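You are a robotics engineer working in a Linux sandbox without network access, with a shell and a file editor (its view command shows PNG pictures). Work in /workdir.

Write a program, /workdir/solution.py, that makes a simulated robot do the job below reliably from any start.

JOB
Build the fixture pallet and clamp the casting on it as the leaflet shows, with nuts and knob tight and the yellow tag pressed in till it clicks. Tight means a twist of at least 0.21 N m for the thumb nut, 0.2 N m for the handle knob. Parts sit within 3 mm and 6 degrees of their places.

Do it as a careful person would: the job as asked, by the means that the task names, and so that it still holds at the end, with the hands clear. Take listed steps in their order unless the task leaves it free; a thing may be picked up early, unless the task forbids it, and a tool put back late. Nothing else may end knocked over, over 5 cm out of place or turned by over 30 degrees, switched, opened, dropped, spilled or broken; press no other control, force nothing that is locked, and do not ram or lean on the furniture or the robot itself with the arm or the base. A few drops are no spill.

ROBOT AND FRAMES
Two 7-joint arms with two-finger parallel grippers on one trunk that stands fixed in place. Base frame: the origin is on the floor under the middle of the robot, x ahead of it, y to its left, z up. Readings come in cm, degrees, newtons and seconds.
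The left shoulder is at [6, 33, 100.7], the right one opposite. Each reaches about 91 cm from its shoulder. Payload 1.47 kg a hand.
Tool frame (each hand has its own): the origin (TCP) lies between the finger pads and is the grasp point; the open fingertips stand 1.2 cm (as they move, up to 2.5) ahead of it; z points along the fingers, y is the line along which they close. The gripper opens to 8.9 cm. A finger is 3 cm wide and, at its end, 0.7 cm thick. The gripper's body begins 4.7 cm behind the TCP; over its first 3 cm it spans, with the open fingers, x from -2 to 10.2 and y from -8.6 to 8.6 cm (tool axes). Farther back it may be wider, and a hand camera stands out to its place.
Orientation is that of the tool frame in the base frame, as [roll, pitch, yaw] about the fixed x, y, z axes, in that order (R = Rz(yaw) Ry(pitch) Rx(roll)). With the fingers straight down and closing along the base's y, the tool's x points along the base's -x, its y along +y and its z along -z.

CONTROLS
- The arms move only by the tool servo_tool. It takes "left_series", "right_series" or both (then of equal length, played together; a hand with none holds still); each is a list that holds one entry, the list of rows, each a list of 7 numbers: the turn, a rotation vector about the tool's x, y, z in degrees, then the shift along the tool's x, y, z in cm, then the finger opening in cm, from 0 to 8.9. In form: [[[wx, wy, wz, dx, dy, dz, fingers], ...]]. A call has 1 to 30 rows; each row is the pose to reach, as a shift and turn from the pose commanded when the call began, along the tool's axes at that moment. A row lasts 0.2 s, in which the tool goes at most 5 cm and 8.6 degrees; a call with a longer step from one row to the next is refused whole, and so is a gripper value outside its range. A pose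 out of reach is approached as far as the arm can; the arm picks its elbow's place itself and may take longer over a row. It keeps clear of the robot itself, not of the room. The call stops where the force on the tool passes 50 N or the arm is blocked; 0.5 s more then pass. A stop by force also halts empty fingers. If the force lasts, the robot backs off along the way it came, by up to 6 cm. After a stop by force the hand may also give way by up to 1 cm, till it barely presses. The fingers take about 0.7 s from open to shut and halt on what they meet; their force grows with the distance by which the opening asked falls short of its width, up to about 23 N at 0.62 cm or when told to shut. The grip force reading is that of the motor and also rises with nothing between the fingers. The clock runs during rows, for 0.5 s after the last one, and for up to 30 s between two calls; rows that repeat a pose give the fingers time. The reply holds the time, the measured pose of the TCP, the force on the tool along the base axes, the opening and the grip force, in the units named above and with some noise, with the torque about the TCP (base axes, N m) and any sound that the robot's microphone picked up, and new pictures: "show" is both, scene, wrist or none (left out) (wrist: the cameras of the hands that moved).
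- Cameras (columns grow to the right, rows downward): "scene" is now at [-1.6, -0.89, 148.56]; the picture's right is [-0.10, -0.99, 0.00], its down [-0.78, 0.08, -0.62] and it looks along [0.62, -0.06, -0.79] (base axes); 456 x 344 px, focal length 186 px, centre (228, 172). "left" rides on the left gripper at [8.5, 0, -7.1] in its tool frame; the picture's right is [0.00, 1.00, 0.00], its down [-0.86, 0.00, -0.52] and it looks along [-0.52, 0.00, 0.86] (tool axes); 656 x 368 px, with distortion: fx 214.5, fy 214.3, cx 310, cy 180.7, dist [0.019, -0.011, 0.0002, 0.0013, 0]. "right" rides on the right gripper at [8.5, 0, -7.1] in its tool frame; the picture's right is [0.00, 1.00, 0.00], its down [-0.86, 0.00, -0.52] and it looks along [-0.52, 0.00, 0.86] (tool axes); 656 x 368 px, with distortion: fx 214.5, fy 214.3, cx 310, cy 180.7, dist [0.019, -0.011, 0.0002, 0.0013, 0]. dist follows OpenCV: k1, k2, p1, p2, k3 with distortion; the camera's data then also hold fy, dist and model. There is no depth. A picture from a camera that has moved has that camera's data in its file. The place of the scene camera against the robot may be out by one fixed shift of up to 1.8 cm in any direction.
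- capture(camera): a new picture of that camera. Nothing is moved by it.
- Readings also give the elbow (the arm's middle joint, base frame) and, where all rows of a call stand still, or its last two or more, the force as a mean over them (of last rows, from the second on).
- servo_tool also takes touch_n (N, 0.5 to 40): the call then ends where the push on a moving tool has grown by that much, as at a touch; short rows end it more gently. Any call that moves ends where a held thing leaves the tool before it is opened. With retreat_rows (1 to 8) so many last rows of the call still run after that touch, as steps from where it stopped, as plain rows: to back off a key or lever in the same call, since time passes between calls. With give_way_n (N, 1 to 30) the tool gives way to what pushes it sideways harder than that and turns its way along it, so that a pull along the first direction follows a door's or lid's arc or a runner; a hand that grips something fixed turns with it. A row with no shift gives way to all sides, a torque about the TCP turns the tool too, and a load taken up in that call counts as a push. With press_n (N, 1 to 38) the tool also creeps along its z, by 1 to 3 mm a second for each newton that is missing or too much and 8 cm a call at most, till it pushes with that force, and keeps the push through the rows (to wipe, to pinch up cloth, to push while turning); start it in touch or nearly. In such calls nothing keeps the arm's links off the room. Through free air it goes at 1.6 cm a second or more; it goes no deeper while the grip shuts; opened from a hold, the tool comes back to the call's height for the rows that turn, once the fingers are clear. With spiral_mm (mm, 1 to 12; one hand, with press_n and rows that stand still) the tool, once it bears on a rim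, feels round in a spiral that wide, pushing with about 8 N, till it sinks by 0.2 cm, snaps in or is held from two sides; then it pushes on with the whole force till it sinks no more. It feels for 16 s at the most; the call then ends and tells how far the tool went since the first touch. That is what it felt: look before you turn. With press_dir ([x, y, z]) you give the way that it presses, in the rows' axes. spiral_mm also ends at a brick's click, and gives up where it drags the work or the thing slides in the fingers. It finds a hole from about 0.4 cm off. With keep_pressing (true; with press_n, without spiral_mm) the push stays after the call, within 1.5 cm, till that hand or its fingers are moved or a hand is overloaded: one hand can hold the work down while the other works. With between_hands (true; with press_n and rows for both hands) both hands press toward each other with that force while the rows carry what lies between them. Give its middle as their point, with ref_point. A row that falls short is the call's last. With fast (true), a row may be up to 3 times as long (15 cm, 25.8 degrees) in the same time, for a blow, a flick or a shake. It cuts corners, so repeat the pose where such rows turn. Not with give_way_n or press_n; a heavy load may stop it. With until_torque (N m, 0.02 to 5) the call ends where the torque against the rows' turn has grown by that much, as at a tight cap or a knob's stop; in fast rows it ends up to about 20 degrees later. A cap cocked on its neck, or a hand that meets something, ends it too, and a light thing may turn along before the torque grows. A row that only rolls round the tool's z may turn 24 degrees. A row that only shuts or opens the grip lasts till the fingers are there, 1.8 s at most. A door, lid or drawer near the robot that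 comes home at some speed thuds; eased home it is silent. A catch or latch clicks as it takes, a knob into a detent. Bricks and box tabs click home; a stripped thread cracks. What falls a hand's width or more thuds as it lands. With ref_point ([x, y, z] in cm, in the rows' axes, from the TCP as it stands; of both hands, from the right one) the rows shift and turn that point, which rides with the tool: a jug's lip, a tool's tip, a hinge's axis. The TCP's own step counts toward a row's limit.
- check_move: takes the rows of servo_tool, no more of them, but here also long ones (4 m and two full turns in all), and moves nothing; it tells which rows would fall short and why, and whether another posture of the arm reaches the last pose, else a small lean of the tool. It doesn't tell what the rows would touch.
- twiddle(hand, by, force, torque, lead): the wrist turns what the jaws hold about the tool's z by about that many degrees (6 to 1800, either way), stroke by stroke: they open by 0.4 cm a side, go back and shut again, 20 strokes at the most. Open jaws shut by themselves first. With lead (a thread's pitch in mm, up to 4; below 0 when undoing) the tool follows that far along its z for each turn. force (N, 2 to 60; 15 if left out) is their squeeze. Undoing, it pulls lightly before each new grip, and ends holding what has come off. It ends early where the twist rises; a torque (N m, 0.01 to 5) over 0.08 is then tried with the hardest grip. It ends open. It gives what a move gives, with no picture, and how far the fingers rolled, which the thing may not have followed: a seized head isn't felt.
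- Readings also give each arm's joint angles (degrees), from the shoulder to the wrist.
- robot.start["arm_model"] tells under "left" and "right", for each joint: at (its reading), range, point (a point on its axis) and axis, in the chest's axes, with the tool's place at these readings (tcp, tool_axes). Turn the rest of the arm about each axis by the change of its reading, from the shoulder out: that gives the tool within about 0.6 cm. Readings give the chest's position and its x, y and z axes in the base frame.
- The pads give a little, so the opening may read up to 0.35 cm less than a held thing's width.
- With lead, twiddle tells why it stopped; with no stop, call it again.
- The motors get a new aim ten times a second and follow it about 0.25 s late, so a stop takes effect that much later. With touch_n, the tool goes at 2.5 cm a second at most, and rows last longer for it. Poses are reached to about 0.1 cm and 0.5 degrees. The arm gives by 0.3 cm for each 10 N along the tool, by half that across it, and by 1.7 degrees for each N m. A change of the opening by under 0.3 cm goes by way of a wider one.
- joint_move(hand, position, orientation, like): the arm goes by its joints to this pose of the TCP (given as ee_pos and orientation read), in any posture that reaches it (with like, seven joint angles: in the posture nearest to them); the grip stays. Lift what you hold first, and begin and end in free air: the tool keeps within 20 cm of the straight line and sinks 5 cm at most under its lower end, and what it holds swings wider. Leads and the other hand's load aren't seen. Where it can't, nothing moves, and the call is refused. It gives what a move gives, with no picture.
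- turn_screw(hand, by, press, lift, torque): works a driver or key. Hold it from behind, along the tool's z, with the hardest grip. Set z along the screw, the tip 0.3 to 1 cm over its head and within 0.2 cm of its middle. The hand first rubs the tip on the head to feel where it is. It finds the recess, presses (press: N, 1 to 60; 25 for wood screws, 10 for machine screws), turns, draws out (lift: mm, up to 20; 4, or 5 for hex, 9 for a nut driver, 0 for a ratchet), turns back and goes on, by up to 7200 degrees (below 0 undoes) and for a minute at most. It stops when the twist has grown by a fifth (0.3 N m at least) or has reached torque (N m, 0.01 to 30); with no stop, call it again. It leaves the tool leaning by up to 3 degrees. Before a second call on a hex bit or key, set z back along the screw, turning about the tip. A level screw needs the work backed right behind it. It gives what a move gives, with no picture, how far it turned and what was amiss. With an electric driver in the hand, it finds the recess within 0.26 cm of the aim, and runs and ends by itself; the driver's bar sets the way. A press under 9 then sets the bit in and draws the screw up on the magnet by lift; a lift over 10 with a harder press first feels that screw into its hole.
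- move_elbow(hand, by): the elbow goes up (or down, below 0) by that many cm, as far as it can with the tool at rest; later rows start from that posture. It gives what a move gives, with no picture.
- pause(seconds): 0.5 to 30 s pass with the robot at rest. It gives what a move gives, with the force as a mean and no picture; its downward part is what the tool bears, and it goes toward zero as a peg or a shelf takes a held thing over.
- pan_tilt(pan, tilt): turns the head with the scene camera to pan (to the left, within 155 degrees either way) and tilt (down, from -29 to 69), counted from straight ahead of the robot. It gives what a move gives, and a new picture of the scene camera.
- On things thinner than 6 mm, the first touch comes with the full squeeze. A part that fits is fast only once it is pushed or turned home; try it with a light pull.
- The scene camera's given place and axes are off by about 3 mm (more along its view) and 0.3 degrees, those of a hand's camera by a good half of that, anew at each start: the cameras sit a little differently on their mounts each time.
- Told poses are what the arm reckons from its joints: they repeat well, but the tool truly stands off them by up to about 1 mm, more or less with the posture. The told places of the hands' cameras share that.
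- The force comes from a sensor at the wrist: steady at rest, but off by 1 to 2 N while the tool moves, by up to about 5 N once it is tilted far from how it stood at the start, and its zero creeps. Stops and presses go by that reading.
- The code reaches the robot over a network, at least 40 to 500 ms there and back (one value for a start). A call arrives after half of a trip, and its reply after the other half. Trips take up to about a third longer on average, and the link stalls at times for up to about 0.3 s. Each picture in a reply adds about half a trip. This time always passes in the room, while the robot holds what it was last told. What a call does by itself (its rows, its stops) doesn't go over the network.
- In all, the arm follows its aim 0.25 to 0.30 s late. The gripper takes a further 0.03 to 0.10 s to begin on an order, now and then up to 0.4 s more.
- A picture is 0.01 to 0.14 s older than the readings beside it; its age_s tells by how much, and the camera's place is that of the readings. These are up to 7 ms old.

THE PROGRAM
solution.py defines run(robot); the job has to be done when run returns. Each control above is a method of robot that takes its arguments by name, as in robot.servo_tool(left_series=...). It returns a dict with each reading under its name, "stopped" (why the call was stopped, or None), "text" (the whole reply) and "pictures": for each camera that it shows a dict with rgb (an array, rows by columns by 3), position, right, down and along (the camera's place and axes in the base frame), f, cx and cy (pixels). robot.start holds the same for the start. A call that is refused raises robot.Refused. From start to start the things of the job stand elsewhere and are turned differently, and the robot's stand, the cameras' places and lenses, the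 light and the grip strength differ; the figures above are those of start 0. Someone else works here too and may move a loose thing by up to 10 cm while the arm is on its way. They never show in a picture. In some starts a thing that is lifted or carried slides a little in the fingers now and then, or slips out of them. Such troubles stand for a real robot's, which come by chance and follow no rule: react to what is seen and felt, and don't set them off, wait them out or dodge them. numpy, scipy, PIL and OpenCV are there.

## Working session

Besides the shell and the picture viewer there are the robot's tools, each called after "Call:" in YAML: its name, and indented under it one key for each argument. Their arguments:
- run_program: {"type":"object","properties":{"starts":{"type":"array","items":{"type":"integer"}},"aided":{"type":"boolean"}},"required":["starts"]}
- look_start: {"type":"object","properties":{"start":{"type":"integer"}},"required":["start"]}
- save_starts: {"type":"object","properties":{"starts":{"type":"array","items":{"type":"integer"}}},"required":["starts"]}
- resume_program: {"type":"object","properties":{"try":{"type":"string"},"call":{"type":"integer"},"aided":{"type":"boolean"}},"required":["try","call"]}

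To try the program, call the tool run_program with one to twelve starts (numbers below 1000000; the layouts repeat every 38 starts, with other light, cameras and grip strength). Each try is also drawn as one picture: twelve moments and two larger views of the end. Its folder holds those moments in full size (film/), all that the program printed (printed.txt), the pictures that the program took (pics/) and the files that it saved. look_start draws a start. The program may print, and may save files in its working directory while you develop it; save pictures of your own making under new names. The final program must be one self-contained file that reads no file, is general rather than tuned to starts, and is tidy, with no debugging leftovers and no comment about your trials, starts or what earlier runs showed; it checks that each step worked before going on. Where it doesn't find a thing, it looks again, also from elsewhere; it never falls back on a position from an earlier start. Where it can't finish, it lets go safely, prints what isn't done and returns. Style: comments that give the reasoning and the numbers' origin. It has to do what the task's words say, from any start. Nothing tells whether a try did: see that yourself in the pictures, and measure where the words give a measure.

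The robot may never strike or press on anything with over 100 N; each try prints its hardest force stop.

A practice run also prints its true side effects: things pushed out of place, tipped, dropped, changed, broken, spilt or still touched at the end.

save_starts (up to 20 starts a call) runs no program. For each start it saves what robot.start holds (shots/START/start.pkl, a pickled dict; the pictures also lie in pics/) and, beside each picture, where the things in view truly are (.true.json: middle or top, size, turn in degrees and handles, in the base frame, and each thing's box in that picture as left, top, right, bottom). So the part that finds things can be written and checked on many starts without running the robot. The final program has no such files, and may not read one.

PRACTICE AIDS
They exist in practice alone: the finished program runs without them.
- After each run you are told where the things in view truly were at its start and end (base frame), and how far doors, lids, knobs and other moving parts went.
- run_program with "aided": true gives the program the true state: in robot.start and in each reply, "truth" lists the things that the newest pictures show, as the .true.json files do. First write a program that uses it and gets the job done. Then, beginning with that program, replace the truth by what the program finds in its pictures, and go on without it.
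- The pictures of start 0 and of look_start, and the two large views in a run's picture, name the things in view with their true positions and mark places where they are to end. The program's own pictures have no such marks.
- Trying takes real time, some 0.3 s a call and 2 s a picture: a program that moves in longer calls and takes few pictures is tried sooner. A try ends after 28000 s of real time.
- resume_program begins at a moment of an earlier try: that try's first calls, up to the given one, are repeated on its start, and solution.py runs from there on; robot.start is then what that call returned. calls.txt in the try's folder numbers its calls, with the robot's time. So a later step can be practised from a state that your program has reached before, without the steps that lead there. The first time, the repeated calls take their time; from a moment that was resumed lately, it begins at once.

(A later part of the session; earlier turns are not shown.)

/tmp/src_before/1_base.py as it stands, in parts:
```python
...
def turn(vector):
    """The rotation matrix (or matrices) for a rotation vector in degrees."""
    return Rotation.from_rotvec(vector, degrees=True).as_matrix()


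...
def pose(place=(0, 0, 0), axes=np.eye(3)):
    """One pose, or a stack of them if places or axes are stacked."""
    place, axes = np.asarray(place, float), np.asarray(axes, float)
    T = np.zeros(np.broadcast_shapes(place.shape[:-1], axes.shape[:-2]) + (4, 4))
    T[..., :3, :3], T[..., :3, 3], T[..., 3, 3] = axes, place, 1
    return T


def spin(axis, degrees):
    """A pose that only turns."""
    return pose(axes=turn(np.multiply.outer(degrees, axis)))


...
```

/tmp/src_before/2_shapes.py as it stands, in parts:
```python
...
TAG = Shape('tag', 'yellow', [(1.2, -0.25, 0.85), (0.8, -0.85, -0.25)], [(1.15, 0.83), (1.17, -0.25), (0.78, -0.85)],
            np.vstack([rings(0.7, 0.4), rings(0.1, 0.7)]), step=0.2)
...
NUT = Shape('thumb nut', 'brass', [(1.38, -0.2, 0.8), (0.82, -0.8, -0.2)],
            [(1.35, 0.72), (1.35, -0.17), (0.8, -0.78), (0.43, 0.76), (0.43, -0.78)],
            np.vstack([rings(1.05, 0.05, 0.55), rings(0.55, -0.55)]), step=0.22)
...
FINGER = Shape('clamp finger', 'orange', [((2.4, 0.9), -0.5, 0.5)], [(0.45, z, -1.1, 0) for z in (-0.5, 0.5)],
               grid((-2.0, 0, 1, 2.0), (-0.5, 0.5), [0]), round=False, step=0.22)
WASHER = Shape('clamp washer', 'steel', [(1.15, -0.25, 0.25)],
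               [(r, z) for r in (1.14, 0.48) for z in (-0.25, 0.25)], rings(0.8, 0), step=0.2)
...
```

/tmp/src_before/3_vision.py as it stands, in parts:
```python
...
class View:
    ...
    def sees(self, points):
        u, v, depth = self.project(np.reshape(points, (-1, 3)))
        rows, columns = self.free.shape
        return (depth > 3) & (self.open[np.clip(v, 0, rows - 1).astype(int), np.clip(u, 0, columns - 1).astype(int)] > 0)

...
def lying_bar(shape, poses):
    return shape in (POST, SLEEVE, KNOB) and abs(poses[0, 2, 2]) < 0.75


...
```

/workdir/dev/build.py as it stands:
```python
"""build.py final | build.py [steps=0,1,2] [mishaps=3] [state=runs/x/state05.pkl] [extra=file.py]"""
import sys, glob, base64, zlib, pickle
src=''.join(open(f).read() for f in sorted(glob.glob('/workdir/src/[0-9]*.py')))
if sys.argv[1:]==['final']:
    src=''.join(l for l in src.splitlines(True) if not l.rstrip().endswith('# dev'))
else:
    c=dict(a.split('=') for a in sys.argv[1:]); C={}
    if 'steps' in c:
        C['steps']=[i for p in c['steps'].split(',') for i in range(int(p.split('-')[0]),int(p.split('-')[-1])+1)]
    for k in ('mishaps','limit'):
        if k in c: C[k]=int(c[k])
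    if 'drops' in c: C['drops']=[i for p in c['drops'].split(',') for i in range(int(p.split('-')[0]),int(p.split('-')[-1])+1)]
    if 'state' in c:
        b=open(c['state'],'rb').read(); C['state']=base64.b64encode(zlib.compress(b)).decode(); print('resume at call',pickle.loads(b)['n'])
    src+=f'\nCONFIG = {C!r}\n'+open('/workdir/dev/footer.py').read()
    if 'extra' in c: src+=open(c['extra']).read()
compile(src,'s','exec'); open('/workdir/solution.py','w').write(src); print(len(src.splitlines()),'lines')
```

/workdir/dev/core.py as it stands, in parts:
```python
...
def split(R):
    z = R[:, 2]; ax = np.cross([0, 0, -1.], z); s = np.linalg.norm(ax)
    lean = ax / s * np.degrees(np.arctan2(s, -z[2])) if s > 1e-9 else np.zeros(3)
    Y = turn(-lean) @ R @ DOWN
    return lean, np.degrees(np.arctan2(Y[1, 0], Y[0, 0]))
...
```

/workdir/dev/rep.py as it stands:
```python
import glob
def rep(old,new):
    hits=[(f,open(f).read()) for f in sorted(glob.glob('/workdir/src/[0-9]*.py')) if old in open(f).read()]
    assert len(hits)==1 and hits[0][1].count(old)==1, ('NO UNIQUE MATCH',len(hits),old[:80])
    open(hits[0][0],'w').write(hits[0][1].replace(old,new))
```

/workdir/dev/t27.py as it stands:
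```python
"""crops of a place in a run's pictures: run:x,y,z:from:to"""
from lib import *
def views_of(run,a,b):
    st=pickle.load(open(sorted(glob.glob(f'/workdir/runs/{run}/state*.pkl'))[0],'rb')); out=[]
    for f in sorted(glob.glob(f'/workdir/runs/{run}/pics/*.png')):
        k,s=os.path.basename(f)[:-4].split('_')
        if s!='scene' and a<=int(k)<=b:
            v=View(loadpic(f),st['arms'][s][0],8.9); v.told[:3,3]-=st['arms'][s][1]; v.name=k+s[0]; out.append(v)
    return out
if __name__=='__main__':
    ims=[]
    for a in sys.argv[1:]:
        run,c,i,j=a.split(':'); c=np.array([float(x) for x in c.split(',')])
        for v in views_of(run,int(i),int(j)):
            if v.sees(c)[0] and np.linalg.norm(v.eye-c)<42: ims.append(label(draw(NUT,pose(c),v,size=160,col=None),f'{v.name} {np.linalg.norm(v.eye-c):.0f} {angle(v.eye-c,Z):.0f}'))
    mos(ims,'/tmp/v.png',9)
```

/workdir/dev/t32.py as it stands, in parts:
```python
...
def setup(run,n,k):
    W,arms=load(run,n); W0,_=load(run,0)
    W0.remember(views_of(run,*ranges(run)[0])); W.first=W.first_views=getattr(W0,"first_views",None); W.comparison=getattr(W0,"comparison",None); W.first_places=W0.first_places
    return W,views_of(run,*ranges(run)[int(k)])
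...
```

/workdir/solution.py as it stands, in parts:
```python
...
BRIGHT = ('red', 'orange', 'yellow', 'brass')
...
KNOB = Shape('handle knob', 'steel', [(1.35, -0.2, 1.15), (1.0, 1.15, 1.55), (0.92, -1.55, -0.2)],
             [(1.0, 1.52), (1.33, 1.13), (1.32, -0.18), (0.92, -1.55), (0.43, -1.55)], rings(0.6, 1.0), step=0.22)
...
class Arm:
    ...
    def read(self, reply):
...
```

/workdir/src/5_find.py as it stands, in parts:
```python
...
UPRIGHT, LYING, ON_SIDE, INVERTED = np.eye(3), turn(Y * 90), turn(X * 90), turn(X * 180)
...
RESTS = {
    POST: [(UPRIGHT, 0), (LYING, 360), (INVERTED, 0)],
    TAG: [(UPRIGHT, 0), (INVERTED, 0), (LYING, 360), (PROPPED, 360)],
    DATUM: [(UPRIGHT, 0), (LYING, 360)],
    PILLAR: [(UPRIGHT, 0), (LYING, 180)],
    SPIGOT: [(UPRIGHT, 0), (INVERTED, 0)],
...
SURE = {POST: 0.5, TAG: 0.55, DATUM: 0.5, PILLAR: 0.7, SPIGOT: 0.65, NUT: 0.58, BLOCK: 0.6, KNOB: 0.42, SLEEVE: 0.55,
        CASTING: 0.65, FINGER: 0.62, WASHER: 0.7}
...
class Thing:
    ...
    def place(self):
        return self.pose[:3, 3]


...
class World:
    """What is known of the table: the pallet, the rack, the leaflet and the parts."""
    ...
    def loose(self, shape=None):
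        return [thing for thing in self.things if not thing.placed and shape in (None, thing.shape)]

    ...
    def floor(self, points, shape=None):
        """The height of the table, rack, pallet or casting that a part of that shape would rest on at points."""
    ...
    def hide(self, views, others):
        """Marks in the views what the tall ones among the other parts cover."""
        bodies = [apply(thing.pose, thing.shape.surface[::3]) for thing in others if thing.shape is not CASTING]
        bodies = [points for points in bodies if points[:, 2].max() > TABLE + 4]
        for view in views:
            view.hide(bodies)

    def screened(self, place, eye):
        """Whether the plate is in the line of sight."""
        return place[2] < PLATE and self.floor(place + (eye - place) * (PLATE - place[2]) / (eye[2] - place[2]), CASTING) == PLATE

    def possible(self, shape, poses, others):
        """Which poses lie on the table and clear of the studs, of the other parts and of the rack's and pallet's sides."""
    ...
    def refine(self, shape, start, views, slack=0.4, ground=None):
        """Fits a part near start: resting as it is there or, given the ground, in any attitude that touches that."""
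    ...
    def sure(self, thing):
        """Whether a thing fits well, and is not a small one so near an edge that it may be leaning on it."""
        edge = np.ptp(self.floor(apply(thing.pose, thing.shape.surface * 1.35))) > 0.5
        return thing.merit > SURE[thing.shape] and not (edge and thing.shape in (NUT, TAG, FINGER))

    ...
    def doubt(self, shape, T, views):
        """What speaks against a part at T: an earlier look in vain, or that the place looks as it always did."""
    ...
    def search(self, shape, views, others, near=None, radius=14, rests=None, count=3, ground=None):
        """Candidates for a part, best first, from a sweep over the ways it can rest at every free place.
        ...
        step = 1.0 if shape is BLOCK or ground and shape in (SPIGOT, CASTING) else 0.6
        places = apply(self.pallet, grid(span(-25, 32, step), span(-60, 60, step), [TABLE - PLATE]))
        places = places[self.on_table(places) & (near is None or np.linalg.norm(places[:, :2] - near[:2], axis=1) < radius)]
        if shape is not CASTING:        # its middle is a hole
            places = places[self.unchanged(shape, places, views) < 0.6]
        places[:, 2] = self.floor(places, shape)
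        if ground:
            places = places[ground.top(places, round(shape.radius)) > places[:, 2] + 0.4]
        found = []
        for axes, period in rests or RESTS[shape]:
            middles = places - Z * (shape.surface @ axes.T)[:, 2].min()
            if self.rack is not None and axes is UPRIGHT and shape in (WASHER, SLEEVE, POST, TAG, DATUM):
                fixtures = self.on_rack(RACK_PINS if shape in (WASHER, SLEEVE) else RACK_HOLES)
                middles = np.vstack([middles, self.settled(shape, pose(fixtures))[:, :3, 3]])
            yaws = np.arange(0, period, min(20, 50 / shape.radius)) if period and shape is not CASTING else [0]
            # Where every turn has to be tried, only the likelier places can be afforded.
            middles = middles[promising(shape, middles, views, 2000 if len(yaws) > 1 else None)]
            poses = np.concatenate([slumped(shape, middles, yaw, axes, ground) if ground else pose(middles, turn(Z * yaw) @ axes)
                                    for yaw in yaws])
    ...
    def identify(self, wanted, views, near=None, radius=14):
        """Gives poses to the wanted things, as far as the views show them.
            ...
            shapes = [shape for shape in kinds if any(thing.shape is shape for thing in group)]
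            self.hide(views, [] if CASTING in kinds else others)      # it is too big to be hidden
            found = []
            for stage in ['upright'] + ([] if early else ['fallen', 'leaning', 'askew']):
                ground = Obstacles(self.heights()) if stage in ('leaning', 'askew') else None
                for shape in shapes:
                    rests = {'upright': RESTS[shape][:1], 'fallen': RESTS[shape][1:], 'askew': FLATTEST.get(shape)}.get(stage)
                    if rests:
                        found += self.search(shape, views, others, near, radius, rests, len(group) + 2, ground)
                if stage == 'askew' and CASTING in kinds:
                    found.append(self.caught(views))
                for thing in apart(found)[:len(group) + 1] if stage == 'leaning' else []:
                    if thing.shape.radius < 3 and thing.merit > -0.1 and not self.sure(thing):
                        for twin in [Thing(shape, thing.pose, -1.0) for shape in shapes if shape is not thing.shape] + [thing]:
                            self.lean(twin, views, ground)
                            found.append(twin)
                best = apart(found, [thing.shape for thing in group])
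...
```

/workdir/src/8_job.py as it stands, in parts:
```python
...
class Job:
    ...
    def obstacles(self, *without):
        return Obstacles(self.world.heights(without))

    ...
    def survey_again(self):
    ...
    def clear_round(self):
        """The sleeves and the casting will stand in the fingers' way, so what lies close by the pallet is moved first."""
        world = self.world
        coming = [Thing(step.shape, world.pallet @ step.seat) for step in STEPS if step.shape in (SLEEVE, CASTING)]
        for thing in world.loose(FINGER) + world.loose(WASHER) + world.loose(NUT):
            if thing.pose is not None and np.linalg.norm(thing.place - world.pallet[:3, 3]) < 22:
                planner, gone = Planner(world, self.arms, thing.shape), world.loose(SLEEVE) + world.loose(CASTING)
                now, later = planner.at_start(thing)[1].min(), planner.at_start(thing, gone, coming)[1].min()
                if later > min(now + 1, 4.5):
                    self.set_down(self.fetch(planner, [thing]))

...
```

View /workdir/pics/ends.png

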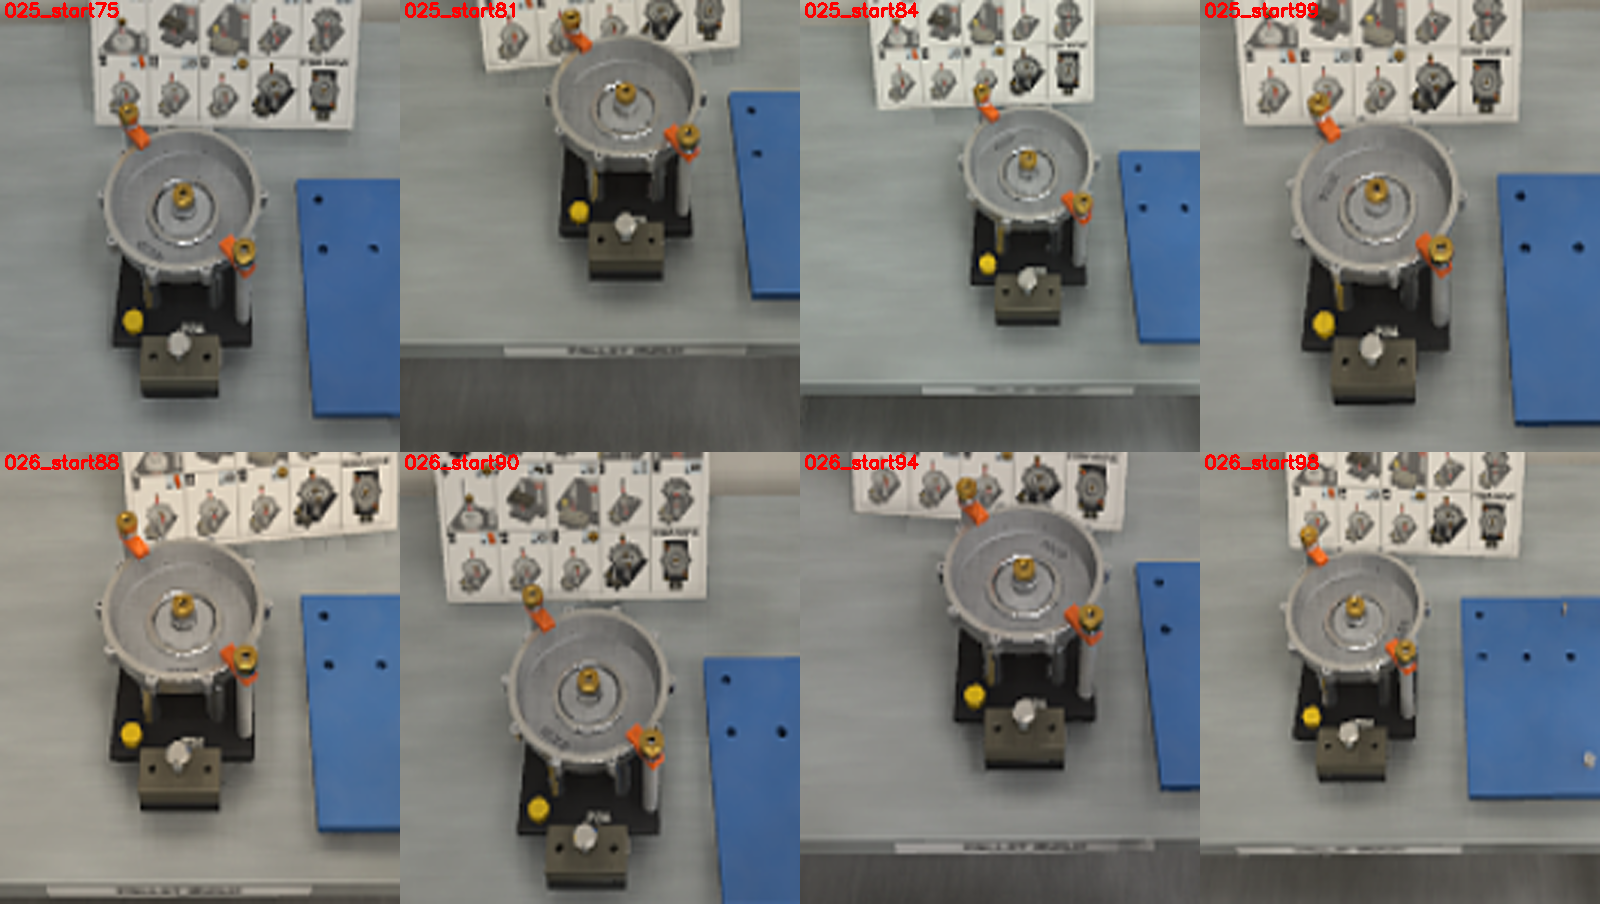

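```bash
cd /workdir/dev; sed -n 1,30p t32.py; sed -n 1,23p ../runs/026_start98/notes.txt | cut -c1-100; cat > q.py <<'EOF'
from t32 import *
W,V=setup('026_start98',0,0); W.comparison=None; W.first_places={}
others=W.others(); W.hide(V,others)
T=pose((45.54,-2.37,75.38), turn(Z*87)@LYING)
print('possible',W.possible(NUT,T[None],others), 'floor',W.floor(T[:3,3]), [ (np.round(v.eye),bool(v.sees(T[:3,3])[0]),bool(W.screened(T[:3,3],v.eye))) for v in V if np.linalg.norm(v.eye-T[:3,3])<50])
for S in (T,T@spin(X,180)):
    R,s=W.refine(NUT,S,V); print(R[:3,3],R[:3,2],s,W.doubt(NUT,R,V),W.possible(NUT,R[None],others))
for t in W.search(NUT,V,others,rests=RESTS[NUT][1:],count=5)[:6]: print(t.place,t.pose[:3,2],t.merit)
EOF
time python q.py
```

```text
"""candidates for a shape in a run's k-th survey: run:state:shape:k[:x,y,r]"""
from lib import *
from t27 import views_of
from t31 import load
def note(*a): pass
@functools.cache
def ranges(run):
    L,R=({int(os.path.basename(f)[:3]) for f in glob.glob(f'/workdir/runs/{run}/pics/*_{x}.json')} for x in ('left','right'))
    both=sorted(L&R)[1:]
    return [(both[i],both[i+8]) for i in range(0,len(both)-8,9)]
def setup(run,n,k):
    W,arms=load(run,n); W0,_=load(run,0)
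    W0.remember(views_of(run,*ranges(run)[0])); W.first=W.first_views=getattr(W0,"first_views",None); W.comparison=getattr(W0,"comparison",None); W.first_places=W0.first_places
    return W,views_of(run,*ranges(run)[int(k)])
if __name__=='__main__':
    ims=[]
    for a in sys.argv[1:]:
        if ':' not in a: print(a,ranges(a)); continue
        run,n,name,k,*c=a.split(':'); W,views=setup(run,n,k); shape=globals()[name]
        others=[t for t in W.others() if t.placed or t.shape is not shape]; W.hide(views,others); t0=time.time()
        near,r=(None,14) if not c else (np.array(eval(c[0])[:2]+(0,)),eval(c[0])[2])
        found=apart(W.search(shape,views,others,near,r,count=4)); print(a,len(views),f'{time.time()-t0:.0f}s')
        for t in found[:6]:
            old=nearest(W.first,t.place); 
            print('  ',t.place,t.pose[:3,2],f'm {t.merit:.2f} old {merit(shape,t.pose[None],old)[0] if old else -9:.2f} warm {warmth(shape,t.pose[None],nearest(views,t.place))[0]:.2f}')
            ims.append(label(draw(shape,t.pose,(nearest(views,t.place) or views)[0],size=150),f'{t.merit:.2f} {t.place[0]:.0f},{t.place[1]:.0f}'))
        ims+= [ims[-1]*0]*(-len(ims)%6)
    if ims: mos(ims,'/tmp/v.png',6)
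[12 36s cpu46] survey [58.06 11.02 77.2 ] 0.06 {'left': array([ 0.01, -0.01,  0.05]), 'right': array
    <rest post [ 48.17 -39.93  77.3 ] z[0. 0. 1.] yaw 0 m0.84>
    <rest post [ 37.5 -37.8  77.3] z[0. 0. 1.] yaw 0 m0.83>
    <rest post [74.89  2.42 77.3 ] z[0. 0. 1.] yaw 0 m0.59>
    <rest post [ 60.35 -36.49  75.05] z[-0. -1. -0.] yaw 90 m0.56>
    <thumb nut [ 64.47 -11.59  76.4 ] z[0. 0. 1.] yaw 0 m0.85>
    <thumb nut [ 71.55 -18.28  74.8 ] z[0. 0. 1.] yaw 0 m0.84>
    <thumb nut ?>
    <clamp sleeve [ 66.07 -22.    80.05] z[0. 0. 1.] yaw 0 m0.87>
    <clamp finger [58.57 -1.32 74.5 ] z[0. 0. 1.] yaw 107 m0.75>
    <clamp washer [ 42.6  -28.99  76.65] z[0. 0. 1.] yaw 0 m0.94>
    <clamp sleeve [ 66.07 -29.01  80.05] z[0. 0. 1.] yaw 0 m0.75>
    <clamp finger [ 40.13 -10.86  76.1 ] z[0. 0. 1.] yaw 102 m0.72>
    <clamp washer [ 42.58 -21.98  76.65] z[0. 0. 1.] yaw 0 m0.90>
    <tag [ 69.33 -35.3   74.85] z[0. 0. 1.] yaw 0 m0.84>
    <datum ball [72.9  -2.97 76.7 ] z[0. 0. 1.] yaw 0 m0.70>
    <centre pillar [39.57 -2.92 76.3 ] z[0. 0. 1.] yaw 0 m1.01>
    <locating spigot [43.13 34.47 75.45] z[0. 0. 1.] yaw 0 m0.88>
    <handle block [44.49 47.53 75.1 ] z[0. 0. 1.] yaw 53 m0.78>
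    <handle knob [46.34 59.66 75.55] z[0. 0. 1.] yaw 0 m0.51>
    <casting [67.31 47.11 75.7 ] z[0. 0. 1.] yaw 16 m1.07>
[12 36s cpu46] === step 0 rest post real 138
[12 36s cpu48] plan <rest post [74.89  2.42 77.3 ] z[0. 0. 1.] yaw 0 m0.59> left cost 1.3 final True
possible [ True] floor [74.] [(array([ 54., -39., 103.]), True, False), (array([ 65., -39., 103.]), False, False), (array([ 54.,  38., 103.]), True, False), (array([ 65., -22., 103.]), True, False), (array([ 65.,  26., 103.]), True, False), (array([ 54., -21., 103.]), True, False), (array([ 54.,  14., 103.]), False, False), (array([ 43., -30., 103.]), True, False), (array([ 55.,  20., 103.]), True, False), (array([ 54., -12., 103.]), False, False), (array([ 66.,  -2., 103.]), True, False), (array([ 53.,   5., 103.]), True, False), (array([ 53.,  12., 103.]), True, False)]
[45.57 -2.42 75.38] [0.04 1.   0.  ] 0.3827919383459418 0.0 [ True]
[45.6  -2.22 75.38] [-0.37 -0.93 -0.  ] 0.19498034760514218 0.0 [ True]
[45.57 -2.41 75.38] [0.04 1.   0.  ] 0.3852722844235606
[45.44 -2.56 74.8 ] [ 0. -0. -1.] 0.1960158598464479
[45.59 -2.22 75.38] [-0.37 -0.93  0.  ] 0.19542237856091896
[45.64 -1.87 75.38] [-0.18 -0.98  0.  ] 0.16849785102588039
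[45.16 -2.77 74.8 ] [ 0. -0. -1.] 0.12535641802237382
[45.54 -1.94 74.8 ] [ 0. -0. -1.] 0.09301217348126406
real	0m12.932s
user	0m12.775s
sys	0m0.552s
```

```bash
cd /workdir/dev; cat > q.py <<'EOF'
from t32 import *
W,V=setup('026_start98',0,0); W.comparison=None; W.first_places={}
W.identify([t for t in W.things if t.shape in (NUT,TAG)],V)
print([(t.shape.name,None if t.pose is None else t.place.round(1),round(t.merit,2)) for t in W.things if t.shape in (NUT,TAG)])
EOF
python q.py; cat > /tmp/e.py <<'EOF'
from rep import rep
rep("""            found = []
            for stage in ['upright'] + ([] if early else ['fallen', 'leaning', 'askew']):
""", """            found, best = [], []
            for stage in ['upright'] + ([] if early else ['fallen', 'leaning', 'askew']):
                # What already fits very well would only use up the later stages' candidates.
                known = others + [t for t in best if self.sure(t) and t.merit > SURE[t.shape] + 0.1]
""")
rep("found += self.search(shape, views, others, near, radius, rests, len(group) + 2, ground)", "found += self.search(shape, views, known, near, radius, rests, len(group) + 2, ground)")
rep("""        for thing in world.loose(FINGER) + world.loose(WASHER) + world.loose(NUT):
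            if thing.pose is not None and""", """        things = world.loose(FINGER) + world.loose(WASHER) + world.loose(NUT)
        if any(thing.pose is None for thing in things):
            self.survey_again()
        for thing in things:
            if thing.pose is not None and""")
EOF
PYTHONPATH=. python /tmp/e.py; python q.py; time python t8.py 12 15 22 29 31 32 35 3 24 2 18 1
```

```text
[('thumb nut', array([ 64.5, -11.6,  76.4]), np.float64(0.85)), ('thumb nut', array([ 71.6, -18.3,  74.8]), np.float64(0.84)), ('thumb nut', None, 0.0), ('tag', array([ 69.3, -35.3,  74.8]), np.float64(0.84))]
[('thumb nut', array([ 64.5, -11.6,  76.4]), np.float64(0.85)), ('thumb nut', array([ 71.6, -18.3,  74.8]), np.float64(0.84)), ('thumb nut', None, 0.0), ('tag', array([ 69.3, -35.3,  74.8]), np.float64(0.84))]
1 19s nger:63@90
2 21s nger:69@157L
3 49s nger:59@23L  nut:43@90?
12 40s  nut:46@90  nut:44@61!46
15 32s  nut:51@61
18 40s nger:62@163L!0
22 46s post:50@90  nut:42@90
24 26s llar:73@90 post:55@90
29 32s llar:82@90  nut:47@90?
31 21s  nut:60@180
32 43s nger:49  nut:39@60L
35 38s  nut:70@27L
real	3m29.717s
user	6m40.246s
sys	0m4.975s
```

```bash
cd /workdir/dev; cat t8.py | head -40; cat > q.py <<'EOF'
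from t32 import *
W,V=setup('026_start98',0,0); W.comparison=None; W.first_places={}
s0=World.search
def s(self,shape,views,others,near,radius,rests,count,ground):
    r=s0(self,shape,views,others,near,radius,rests,count,ground)
    print(shape.name,len(rests),bool(ground),len(others),[(tuple(t.place.round(1).tolist()),round(float(t.merit),2)) for t in r[:5]])
    return r
World.search=s
W.identify([t for t in W.things if t.shape in (NUT,TAG)],V)
print([(t.shape.name,None if t.pose is None else t.place.round(1),round(t.merit,2)) for t in W.things if t.shape in (NUT,TAG)])
EOF
python q.py
```

```text
from lib import *
cv2.setNumThreads(1)
def one(run):
    views,scene,truth,P,err=calibrated(run); V=views['left']+views['right']
    W=World(P)
    if not os.path.exists(run+'/fix.pkl'):
        scene.told[:3,3]+=P[:3,3]-rough_pallet(scene)[:3,3]
        W.find_rack(V); s=W.find_leaflet(V,scene); pickle.dump((W.rack,W.leaflet),open(run+'/fix.pkl','wb'))
    W.rack,W.leaflet=pickle.load(open(run+'/fix.pkl','rb')); t=time.time()
    W.identify(W.things,V); n=run.split('start')[1]; out=f'{n} {time.time()-t:.0f}s'; last=None; ims=[]
    for th in sorted(W.things,key=lambda t:t.shape.name):
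        if th.pose is None: out+=f' {th.shape.name[-4:]}:NONE'; continue
        tr=[x for x in truth if x['name']==th.shape.name and np.linalg.norm(th.place-x['centre'])<.5]; tilt=angle(th.pose[:3,2],Z)
        ok='?' if not tr else '' if min(abs(tr[0]['tilt']-tilt),abs(180-tr[0]['tilt']-tilt))<7 else f'!{tr[0]["tilt"]}'
        if th.shape is CASTING and tr and abs(wrap(tr[0]['yaw']-bearing(th.pose[:3,0]),36))>2: ok+=f"yaw{wrap(tr[0]['yaw']-bearing(th.pose[:3,0]),36):.0f}"
        if th.shape is FINGER and tr and abs(wrap(tr[0]['yaw']-bearing(th.pose[:3,0])))>4: ok+=f"yaw{wrap(tr[0]['yaw']-bearing(th.pose[:3,0])):.0f}"
        if tilt>1 or th.merit<.8*SURE[th.shape] or ok.startswith(('!','y')):
            out+=f' {th.shape.name[-4:]}:{int(th.merit*100)}'+(f'@{tilt:.0f}' if tilt>1 else '')+'L'*th.leaning+ok
            ims.append(label(draw(th.shape,th.pose,min(V,key=lambda v:np.linalg.norm(v.eye-th.place)+50*(v.free[tuple(np.clip(np.int32(v.project([th.place])[1::-1]).ravel(),0,[367,655]))]==0)),size=150),f'{n} {th.merit:.2f} {tilt:.0f}{ok}'))
    for x in truth:
        if not any(th.pose is not None and th.shape.name==x['name'] and np.linalg.norm(th.place-x['centre'])<.5 for th in W.things): out+=f'\n   MISSED {x["name"]} {x["centre"]} {x["tilt"]}'
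    pickle.dump([(th.shape.name,th.pose,th.merit,th.leaning) for th in W.things],open(run+'/found.pkl','wb'))
    return out,ims
if __name__=='__main__':
    from multiprocessing import Pool
    I=[]
    with Pool(2,maxtasksperchild=2) as p:
        for o,ims in p.imap(one,RUNS if len(sys.argv)<2 else [r for r in RUNS if r.split('start')[1] in sys.argv[1:]]): print(o,flush=True); I+=ims
    mos(I,'/tmp/a.png',12)
thumb nut 1 False 16 [((64.5, -11.6, 76.4), 0.85), ((71.6, -18.3, 74.8), 0.84), ((64.6, -11.2, 76.4), 0.13), ((69.3, -35.3, 74.8), 0.1), ((45.6, -2.2, 74.8), 0.02)]
tag 1 False 16 [((69.3, -35.3, 74.8), 0.84), ((71.9, -18.5, 74.8), 0.4), ((64.7, -11.7, 76.4), 0.33), ((64.3, -11.1, 76.4), 0.07), ((45.4, -2.1, 74.8), -0.12)]
thumb nut 3 False 19 [((45.4, -2.6, 74.8), 0.2), ((45.6, -2.2, 75.4), 0.2), ((45.4, -2.6, 74.8), 0.18), ((45.4, -2.6, 74.8), 0.18), ((45.6, -1.8, 75.4), 0.13)]
tag 3 False 19 [((45.2, -2.4, 74.8), 0.06), ((45.2, -2.4, 74.8), 0.06), ((45.2, -2.4, 74.8), 0.06), ((45.5, -1.9, 75.2), 0.02), ((46.1, -2.7, 75.2), -0.02)]
[('thumb nut', array([ 64.5, -11.6,  76.4]), np.float64(0.85)), ('thumb nut', array([ 71.6, -18.3,  74.8]), np.float64(0.84)), ('thumb nut', None, 0.0), ('tag', array([ 69.3, -35.3,  74.8]), np.float64(0.84))]
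```

```bash
cd /workdir/dev; cat > /tmp/e.py <<'EOF'
from rep import rep
rep("if (has_ends or shape in (NUT, TAG, KNOB)) and score > 0.2:", "if (has_ends or shape in (NUT, TAG, KNOB)) and score > (0.05 if shape.colour in BRIGHT else 0.2):")
EOF
PYTHONPATH=. python /tmp/e.py; python q.py | tail -1; time python t8.py 12 22 29 3 32 15; cd ..; python dev/build.py final; grep -n "dev\|note(\|snap(" solution.py; awk 'length>125' solution.py | wc -l; awk '{ if (length>m) m=length } END {print m}' solution.py; grep -n "#" solution.py | grep -i "run \|start \|tried\|trial\|earlier\|was seen\|were seen\|showed\|practice\|truth"
```

```text
[('thumb nut', array([ 64.5, -11.6,  76.4]), np.float64(0.85)), ('thumb nut', array([ 71.6, -18.3,  74.8]), np.float64(0.84)), ('thumb nut', array([45.6, -2.4, 75.4]), np.float64(0.38)), ('tag', array([ 69.3, -35.3,  74.8]), np.float64(0.84))]
3 50s nger:59@22L  nut:44@90?
12 47s  nut:45@90  nut:44@61!46
15 39s  nut:51@61
22 49s post:50@90  nut:42@90
29 49s llar:82@90  nut:47@90?
32 51s nger:49  nut:45@61
2303 lines
24
138
678:        self.blanks = []        # (shape, place) where a closer look showed no such part
949:            # Where every turn has to be tried, only the likelier places can be afforded.
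1161:        # Towards half a turn, rotation vectors run faster than the tool turns.
1554:        # To save time, the firmer ones of the grips are tried first: of those at the start, at the seat and in between.
real	2m32.647s
user	4m40.203s
sys	0m2.599s
```

```bash
cd /workdir; awk 'length>122 && !/# dev$/ {print FILENAME":"FNR": "$0}' src/[0-9]*.py; python - <<'EOF'
import ast,re,collections
s=open('solution.py').read(); t=ast.parse(s)
names=[n.name for n in ast.walk(t) if isinstance(n,(ast.FunctionDef,ast.ClassDef))]+[x.id for n in t.body if isinstance(n,ast.Assign) for a in n.targets for x in ast.walk(a) if isinstance(x,ast.Name)]
words=collections.Counter(re.findall(r'\w+',s)); print('unused:',[n for n in names if words[n]<2])
for f in ast.walk(t):
    if isinstance(f,ast.FunctionDef):
        st={x.id for x in ast.walk(f) if isinstance(x,ast.Name) and isinstance(x.ctx,ast.Store)}|{a.arg for a in f.args.args}
        ld={x.id for x in ast.walk(f) if isinstance(x,ast.Name) and isinstance(x.ctx,ast.Load)}
        u=st-ld-{'_','self'}
        if u: print(f.name,u)
EOF
```

```text
src/3_vision.py:99:             table = cv2.medianBlur(cv2.resize(grey, None, fx=1 / 8, fy=1 / 8, interpolation=cv2.INTER_AREA).astype(np.uint8), 9)
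src/3_vision.py:142:     """For each pose: how well the shape's outline lies on edges, how well its colour fits, and the pixels of outline seen."""
src/3_vision.py:190:     points = np.vstack([circle(radius, shape.high, 14) for radius in ((0.68, 0.82, 0.96) if shape is NUT else (0.3, 0.6, 0.85))])
src/3_vision.py:258:         u, v, depth = view.project(np.vstack([circle(r, 0.5 * np.sign(facing), 8, -1.1) for r in (0.1, 0.35, 0.6)]), poses)
src/5_find.py:64:         shown = np.float32(sample(view.free, u, v) * (depth > 3) * (np.linalg.norm(self.places - view.eye, axis=1) < 45).reshape(u.shape))
src/5_find.py:70:         """The difference from the likest of the earlier pictures, from 0 for their grain to 1; also 1 where it can't tell."""
src/5_find.py:136:         gap = (apply(poses, shape.surface)[..., 2] - (ground.top(inner, 0) if ground else self.floor(inner, shape))).min(-1)
src/5_find.py:141:                 gap += (shape.solids[0][1] - shape.low) * (upright & (np.linalg.norm(local - RACK_HOLES, axis=2).min(1) < 0.6))
src/5_find.py:215:                         cover(apply(thing.pose @ spin(Z, a), grid((inner, 10.1), (-0.6, 0.6), [0])), thing.place[2] + height)
src/5_find.py:236:         return place[2] < PLATE and self.floor(place + (eye - place) * (PLATE - place[2]) / (eye[2] - place[2]), CASTING) == PLATE
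src/5_find.py:239:         """Which poses lie on the table and clear of the studs, of the other parts and of the rack's and pallet's sides."""
src/5_find.py:265:             return fit(shape, start, views, (slack, slack, slack, swing, swing, 0 if shape.round else swing), start[:3, :3],
src/5_find.py:280:             return max([(T, score)] + [self.refine(shape, other, views, slack, ground) for other in starts], key=lambda r: r[1])
src/5_find.py:286:             T, score = best_of(pose(np.vstack([np.zeros(3), circle(0.6, 0, 4) @ turn(Z * bearing(T[:3, 0] + T[:3, 2])).T])) @ T, 0.25)
src/5_find.py:337:         doubt += 0.25 * (lying_bar(shape, T[None]) and abs(x - 13.5) < 1.5 and abs(y) < 6)      # the base's tan end looks like one
src/5_find.py:349:         places = places[self.on_table(places) & (near is None or np.linalg.norm(places[:, :2] - near[:2], axis=1) < radius)]
src/5_find.py:364:             poses = np.concatenate([slumped(shape, middles, yaw, axes, ground) if ground else pose(middles, turn(Z * yaw) @ axes)
src/5_find.py:391:         order = [CASTING], [BLOCK], [SPIGOT], [PILLAR], [SLEEVE], [WASHER], [DATUM], [POST], [FINGER], [NUT, TAG], [POST], [KNOB]
src/5_find.py:406:                     rests = {'upright': RESTS[shape][:1], 'fallen': RESTS[shape][1:], 'askew': FLATTEST.get(shape)}.get(stage)
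src/5_find.py:413:                         for twin in [Thing(shape, thing.pose, -1.0) for shape in shapes if shape is not thing.shape] + [thing]:
src/5_find.py:420:                 mine = next((t for t in best if t.shape is thing.shape and t.merit > (0.9 if early else 0.45) * SURE[t.shape]), None)
src/6_arm.py:45:     Where the tool leans outwards, the wrist's joint may hang under its axis. It is 6.5 thick and must clear the obstacles.
src/6_arm.py:155:         t = np.linspace(0, 1, 2 + int(max(difference(*ends)[0] / 2, abs(yaws[1] - yaws[0]) / 6, difference(*ends)[1] / 4)))
src/6_arm.py:221:         """Turns the tool clockwise about the vertical through middle. Returns how far it got, and whether it was stopped."""
src/7_plan.py:41:     rest = [box_points(low, high, step * (1.3 if high[2] < -14 else 1)) for low, high in boxes[[3, 4, *range(8, len(boxes))]]]
src/7_plan.py:59:         pitch, aside, depth = grid(pitches, asides, np.arange(min(0.1, 1.5 - half), max(1.4, half), 0.3 if half > 1 else 0.2)).T
src/7_plan.py:161:         + angle(axes[:, :, 2], -Z) / 30 + [np.dot((1 / 100, 1 / 300), difference(tools[0], arms[side].at)) for side in SIDES]
src/7_plan.py:176:     """Finds the cheapest way to bring a part to its step's seat, if need be by way of free spots where it is gripped anew.
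src/7_plan.py:233:         cost += sum(0.4 * (obstacles.top(places, width) > places[:, 2] + rise) for width, rise in ((4, 0.5), (4, 2), (6, 2)))
src/7_plan.py:248:         laid, stood = {NUT: 0.55, TAG: 0.75}.get(shape, 0) * (thing.pose[2, 2] < -0.8), 0.3 * (shape is TAG and thing.pose[2, 2] < 0.3)
src/7_plan.py:316:             way, there = inside + np.linspace(1.2 * unit(shift), shift, 12)[:, None], Thing(self.shape, pose(shift) @ thing.pose)
src/7_plan.py:317:             if (obstacles.top(way, 0) < way[..., 2]).all() and world.on_table(there.place, 3) and world.floor(there.place) == floor:
src/8_job.py:31:           'right': [(-5, -50, 0, 0), (6, -50, 25, 0), (6, -33, 25, 0), (-5, -32, 0, 0), (-16, -42, 0, -50), (-5, -24, 0, 50),
src/8_job.py:54:         return self.obstacles().lifts(tools, arm.opening, apply(arm.hold, arm.held.shape.surface[::3]), 9 if missing else 2)
src/8_job.py:82:         legs = [paced(leg, step * pace, swing) for leg, step in (([arm.at, way[0]], 3), (way, 4.5), ([way[-1], goal], 2.5))]
src/8_job.py:107:                 goals = pose(eye - axes @ CAMERA - np.outer(np.arange(30), unit((eye - SHOULDERS[side]) * (1, 1, 0))), axes)
src/8_job.py:148:         self.world.identify([thing for thing in self.world.loose() if thing is not self.at_seat and not thing.perched], views)
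src/8_job.py:163:             cost += 4 * ramp(-np.min([angle(eyes - place, v.eye - place) for v in seen] + [np.full(len(eyes), 90)], 0), -45, 0)
src/8_job.py:268:                 if unsure or any(map(self.move_aside, planner.in_the_way(things))) or self.nudge(planner, things, plan.cost):
src/8_job.py:314:         """Brings the shut fingertips down on something that they meet at the pose tool; without a force, just to there."""
src/8_job.py:489:         centred = np.linalg.norm(np.cross(holds[:, :3, 3] - Z * np.mean(HANDLES[thing.shape][0][2:]), holds[:, :3, 2]), axis=1) < 0.6
src/8_job.py:504:         The twist rises by 0.011 N m a degree. If the pads slip, it peaks every 30 degrees as they pass the head's corners.
src/8_job.py:545:                 # The second highest counts, since one may be the sensor's noise. If the pads keep slipping, less has to do.
src/8_job.py:600:         things = [thing for thing in things if thing.pose is not None and world.floor(thing.place) > PLATE - 1][:1] or things
src/8_job.py:670:             + np.dot((1 / 30, 1 / 180), difference(tools, arm.at)) + np.minimum(obstacles.cost(tools, arm.width), LAST_RESORT)
unused: []
```

```bash
cd /workdir/dev; cp -r ../src /tmp/src_before; cat > /tmp/e.py <<'EOF'
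from rep import rep
rep('''Lengths are in cm, angles in degrees and forces in N. A pose is a 4 x 4 matrix in the base frame.
''', '''Both hand cameras first survey the table, and models of the parts are fitted to the pictures' edges and colours.
For each step a planner then picks the hand and the grip, if need be with a stop to grip anew. The part is looked at
again from close by, picked up, lowered onto its seat by feel and checked there in a picture. Nuts and knob are turned
till the wrist's sensor reads their twist as tight. Whatever slips or has been moved is looked for and fetched again.

Lengths are in cm, angles in degrees and forces in N. A pose is a 4 x 4 matrix in the base frame.
''')
rep('"""For each pose: how well the shape\'s outline lies on edges, how well its colour fits, and the pixels of outline seen."""', '"""For each pose: how well the outline lies on edges, how well the colour fits, and the pixels of outline seen."""')
rep("from 0 for their grain to 1; also 1 where it can't tell.", "from 0 for their grain to 1; 1 where unseen.")
rep("Which poses lie on the table and clear of the studs, of the other parts and of the rack's and pallet's sides.", "Which poses lie on the table, clear of the studs, the other parts and the rack's and pallet's sides.")
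rep("""        doubt += 0.25 * (lying_bar(shape, T[None]) and abs(x - 13.5) < 1.5 and abs(y) < 6)      # the base's tan end looks like one
""", """        # The tan end of the pallet's base looks like a lying bar.
        doubt += 0.25 * (lying_bar(shape, T[None]) and abs(x - 13.5) < 1.5 and abs(y) < 6)
""")
rep("may hang under its axis. It is 6.5 thick and must clear the obstacles.", "may hang under its axis. It is 6.5 thick and must stay clear.")
rep("Turns the tool clockwise about the vertical through middle. Returns how far it got, and whether it was stopped.", "Turns the tool clockwise about the vertical through middle; returns how far, and whether it was stopped.")
rep("Finds the cheapest way to bring a part to its step's seat, if need be by way of free spots where it is gripped anew.", "Finds the cheapest way to bring a part to its seat, if need be by way of free spots where it is gripped anew.")
rep("Brings the shut fingertips down on something that they meet at the pose tool; without a force, just to there.", "Brings the shut fingertips down on what they meet at the pose tool; without a force, just to there.")
rep("The twist rises by 0.011 N m a degree. If the pads slip, it peaks every 30 degrees as they pass the head's corners.", "It rises by 0.011 N m a degree. If the pads slip, it peaks every 30 degrees as they pass the head's corners.")
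rep("# The second highest counts, since one may be the sensor's noise. If the pads keep slipping, less has to do.", "# The second highest counts, as one may be noise. If the pads keep slipping, less has to do.")
EOF
PYTHONPATH=. python /tmp/e.py; cat > wrap.py <<'EOF'
import tokenize,io,glob,ast
LIM=122
for f in sorted(glob.glob('/workdir/src/[0-9]*.py')):
    s0=s=open(f).read()
    for _ in range(60):
        L=s.split('\n'); long=[i for i,l in enumerate(L) if len(l)>LIM and not l.endswith('# dev')]
        if not long: break
        i=long[0]; stack=[]; cands=[]; prev=None
        for t in tokenize.generate_tokens(io.StringIO(s).readline):
            if t.start[0]>i+1: break
            if t.start[0]==i+1 and prev and prev.start[0]==i+1 and t.type not in (tokenize.NEWLINE,tokenize.NL,tokenize.COMMENT) and t.start[1]<LIM-1:
                kind={'for':0,'if':1,'else':1.5,'or':1,'and':1.2,'&':2,'+':3,'-':3.5,'*':4}.get(t.string, 2 if prev.string==',' else None)
                if t.string in '+-*' and L[i][t.end[1]]!=' ': kind=2 if prev.string==',' else None
                if kind is not None:
                    ind=stack[-1]+1 if stack else len(L[i])-len(L[i].lstrip())+(8 if L[i].rstrip().endswith(':') else 4)
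                    rest=ind+len(L[i])-t.start[1]
                    if rest<=LIM and t.start[1]>45: cands.append((kind+2.2*max(len(stack),1.2)+abs(t.start[1]-88)/25+ind/40,t.start[1],ind,bool(stack)))
            if t.type==tokenize.OP and t.string in '([{': stack.append(t.start[1])
            if t.type==tokenize.OP and t.string in ')]}': stack.pop()
            prev=t
        _,c,ind,inb=min(cands)
        L[i:i+1]=[L[i][:c].rstrip()+('' if inb else ' \\'),' '*ind+L[i][c:]]; print('\n'.join(L[i:i+2])); s='\n'.join(L)
    assert ast.dump(ast.parse(s))==ast.dump(ast.parse(s0)); open(f,'w').write(s)
EOF
python wrap.py
```

```text
            table = cv2.medianBlur(cv2.resize(grey, None, fx=1 / 8, fy=1 / 8,
                                              interpolation=cv2.INTER_AREA).astype(np.uint8), 9)
    points = np.vstack([circle(radius, shape.high, 14)
                        for radius in ((0.68, 0.82, 0.96) if shape is NUT else (0.3, 0.6, 0.85))])
        u, v, depth = view.project(np.vstack([circle(r, 0.5 * np.sign(facing), 8, -1.1) for r in (0.1, 0.35, 0.6)]),
                                   poses)
        shown = np.float32(sample(view.free, u, v) * (depth > 3)
                           * (np.linalg.norm(self.places - view.eye, axis=1) < 45).reshape(u.shape))
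        gap = (apply(poses, shape.surface)[..., 2] - (ground.top(inner, 0)
                                                      if ground else self.floor(inner, shape))).min(-1)
                gap += (shape.solids[0][1] - shape.low) * (upright
                                                           & (np.linalg.norm(local - RACK_HOLES, axis=2).min(1) < 0.6))
                        cover(apply(thing.pose @ spin(Z, a), grid((inner, 10.1), (-0.6, 0.6), [0])),
                              thing.place[2] + height)
        return place[2] < PLATE and self.floor(place + (eye - place) * (PLATE - place[2]) / (eye[2] - place[2]),
                                               CASTING) == PLATE
            return fit(shape, start, views, (slack, slack, slack, swing, swing, 0 if shape.round else swing),
                       start[:3, :3],
            return max([(T, score)] + [self.refine(shape, other, views, slack, ground)
                                       for other in starts], key=lambda r: r[1])
            T, score = best_of(pose(np.vstack([np.zeros(3),
                                               circle(0.6, 0, 4) @ turn(Z * bearing(T[:3, 0] + T[:3, 2])).T])) @ T, 0.25)
        places = places[self.on_table(places)
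                        & (near is None or np.linalg.norm(places[:, :2] - near[:2], axis=1) < radius)]
            poses = np.concatenate([slumped(shape, middles, yaw, axes, ground)
                                    if ground else pose(middles, turn(Z * yaw) @ axes)
        order = [CASTING], [BLOCK], [SPIGOT], [PILLAR], [SLEEVE], [WASHER], [DATUM], \
            [POST], [FINGER], [NUT, TAG], [POST], [KNOB]
                    rests = {'upright': RESTS[shape][:1], 'fallen': RESTS[shape][1:],
                             'askew': FLATTEST.get(shape)}.get(stage)
                        for twin in [Thing(shape, thing.pose, -1.0)
                                     for shape in shapes if shape is not thing.shape] + [thing]:
                mine = next((t for t in best if t.shape is thing.shape
                             and t.merit > (0.9 if early else 0.45) * SURE[t.shape]), None)
        t = np.linspace(0, 1, 2 + int(max(difference(*ends)[0] / 2, abs(yaws[1] - yaws[0]) / 6,
                                          difference(*ends)[1] / 4)))
    rest = [box_points(low, high, step * (1.3 if high[2] < -14 else 1))
            for low, high in boxes[[3, 4, *range(8, len(boxes))]]]
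        pitch, aside, depth = grid(pitches, asides,
                                   np.arange(min(0.1, 1.5 - half), max(1.4, half), 0.3 if half > 1 else 0.2)).T
        + angle(axes[:, :, 2], -Z) / 30 + [np.dot((1 / 100, 1 / 300), difference(tools[0], arms[side].at))
                                           for side in SIDES]
        cost += sum(0.4 * (obstacles.top(places, width) > places[:, 2] + rise)
                    for width, rise in ((4, 0.5), (4, 2), (6, 2)))
        laid, stood = {NUT: 0.55, TAG: 0.75}.get(shape, 0) * (thing.pose[2, 2] < -0.8), \
            0.3 * (shape is TAG and thing.pose[2, 2] < 0.3)
            way, there = inside + np.linspace(1.2 * unit(shift), shift, 12)[:, None], \
                Thing(self.shape, pose(shift) @ thing.pose)
            if (obstacles.top(way, 0) < way[..., 2]).all() and world.on_table(there.place, 3) \
                    and world.floor(there.place) == floor:
          'right': [(-5, -50, 0, 0), (6, -50, 25, 0), (6, -33, 25, 0), (-5, -32, 0, 0),
                    (-16, -42, 0, -50), (-5, -24, 0, 50),
        return self.obstacles().lifts(tools, arm.opening, apply(arm.hold, arm.held.shape.surface[::3]), 9
                                      if missing else 2)
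        legs = [paced(leg, step * pace, swing)
                for leg, step in (([arm.at, way[0]], 3), (way, 4.5), ([way[-1], goal], 2.5))]
                goals = pose(eye - axes @ CAMERA - np.outer(np.arange(30), unit((eye - SHOULDERS[side]) * (1, 1, 0))),
                             axes)
        self.world.identify([thing for thing in self.world.loose() if thing is not self.at_seat and not thing.perched],
                            views)
            cost += 4 * ramp(-np.min([angle(eyes - place, v.eye - place) for v in seen] + [np.full(len(eyes), 90)], 0),
                             -45, 0)
                if unsure or any(map(self.move_aside, planner.in_the_way(things))) \
                        or self.nudge(planner, things, plan.cost):
        centred = np.linalg.norm(np.cross(holds[:, :3, 3] - Z * np.mean(HANDLES[thing.shape][0][2:]), holds[:, :3, 2]),
                                 axis=1) < 0.6
        things = [thing for thing in things if thing.pose is not None
                  and world.floor(thing.place) > PLATE - 1][:1] or things
            + np.dot((1 / 30, 1 / 180), difference(tools, arm.at)) \
                + np.minimum(obstacles.cost(tools, arm.width), LAST_RESORT)
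```

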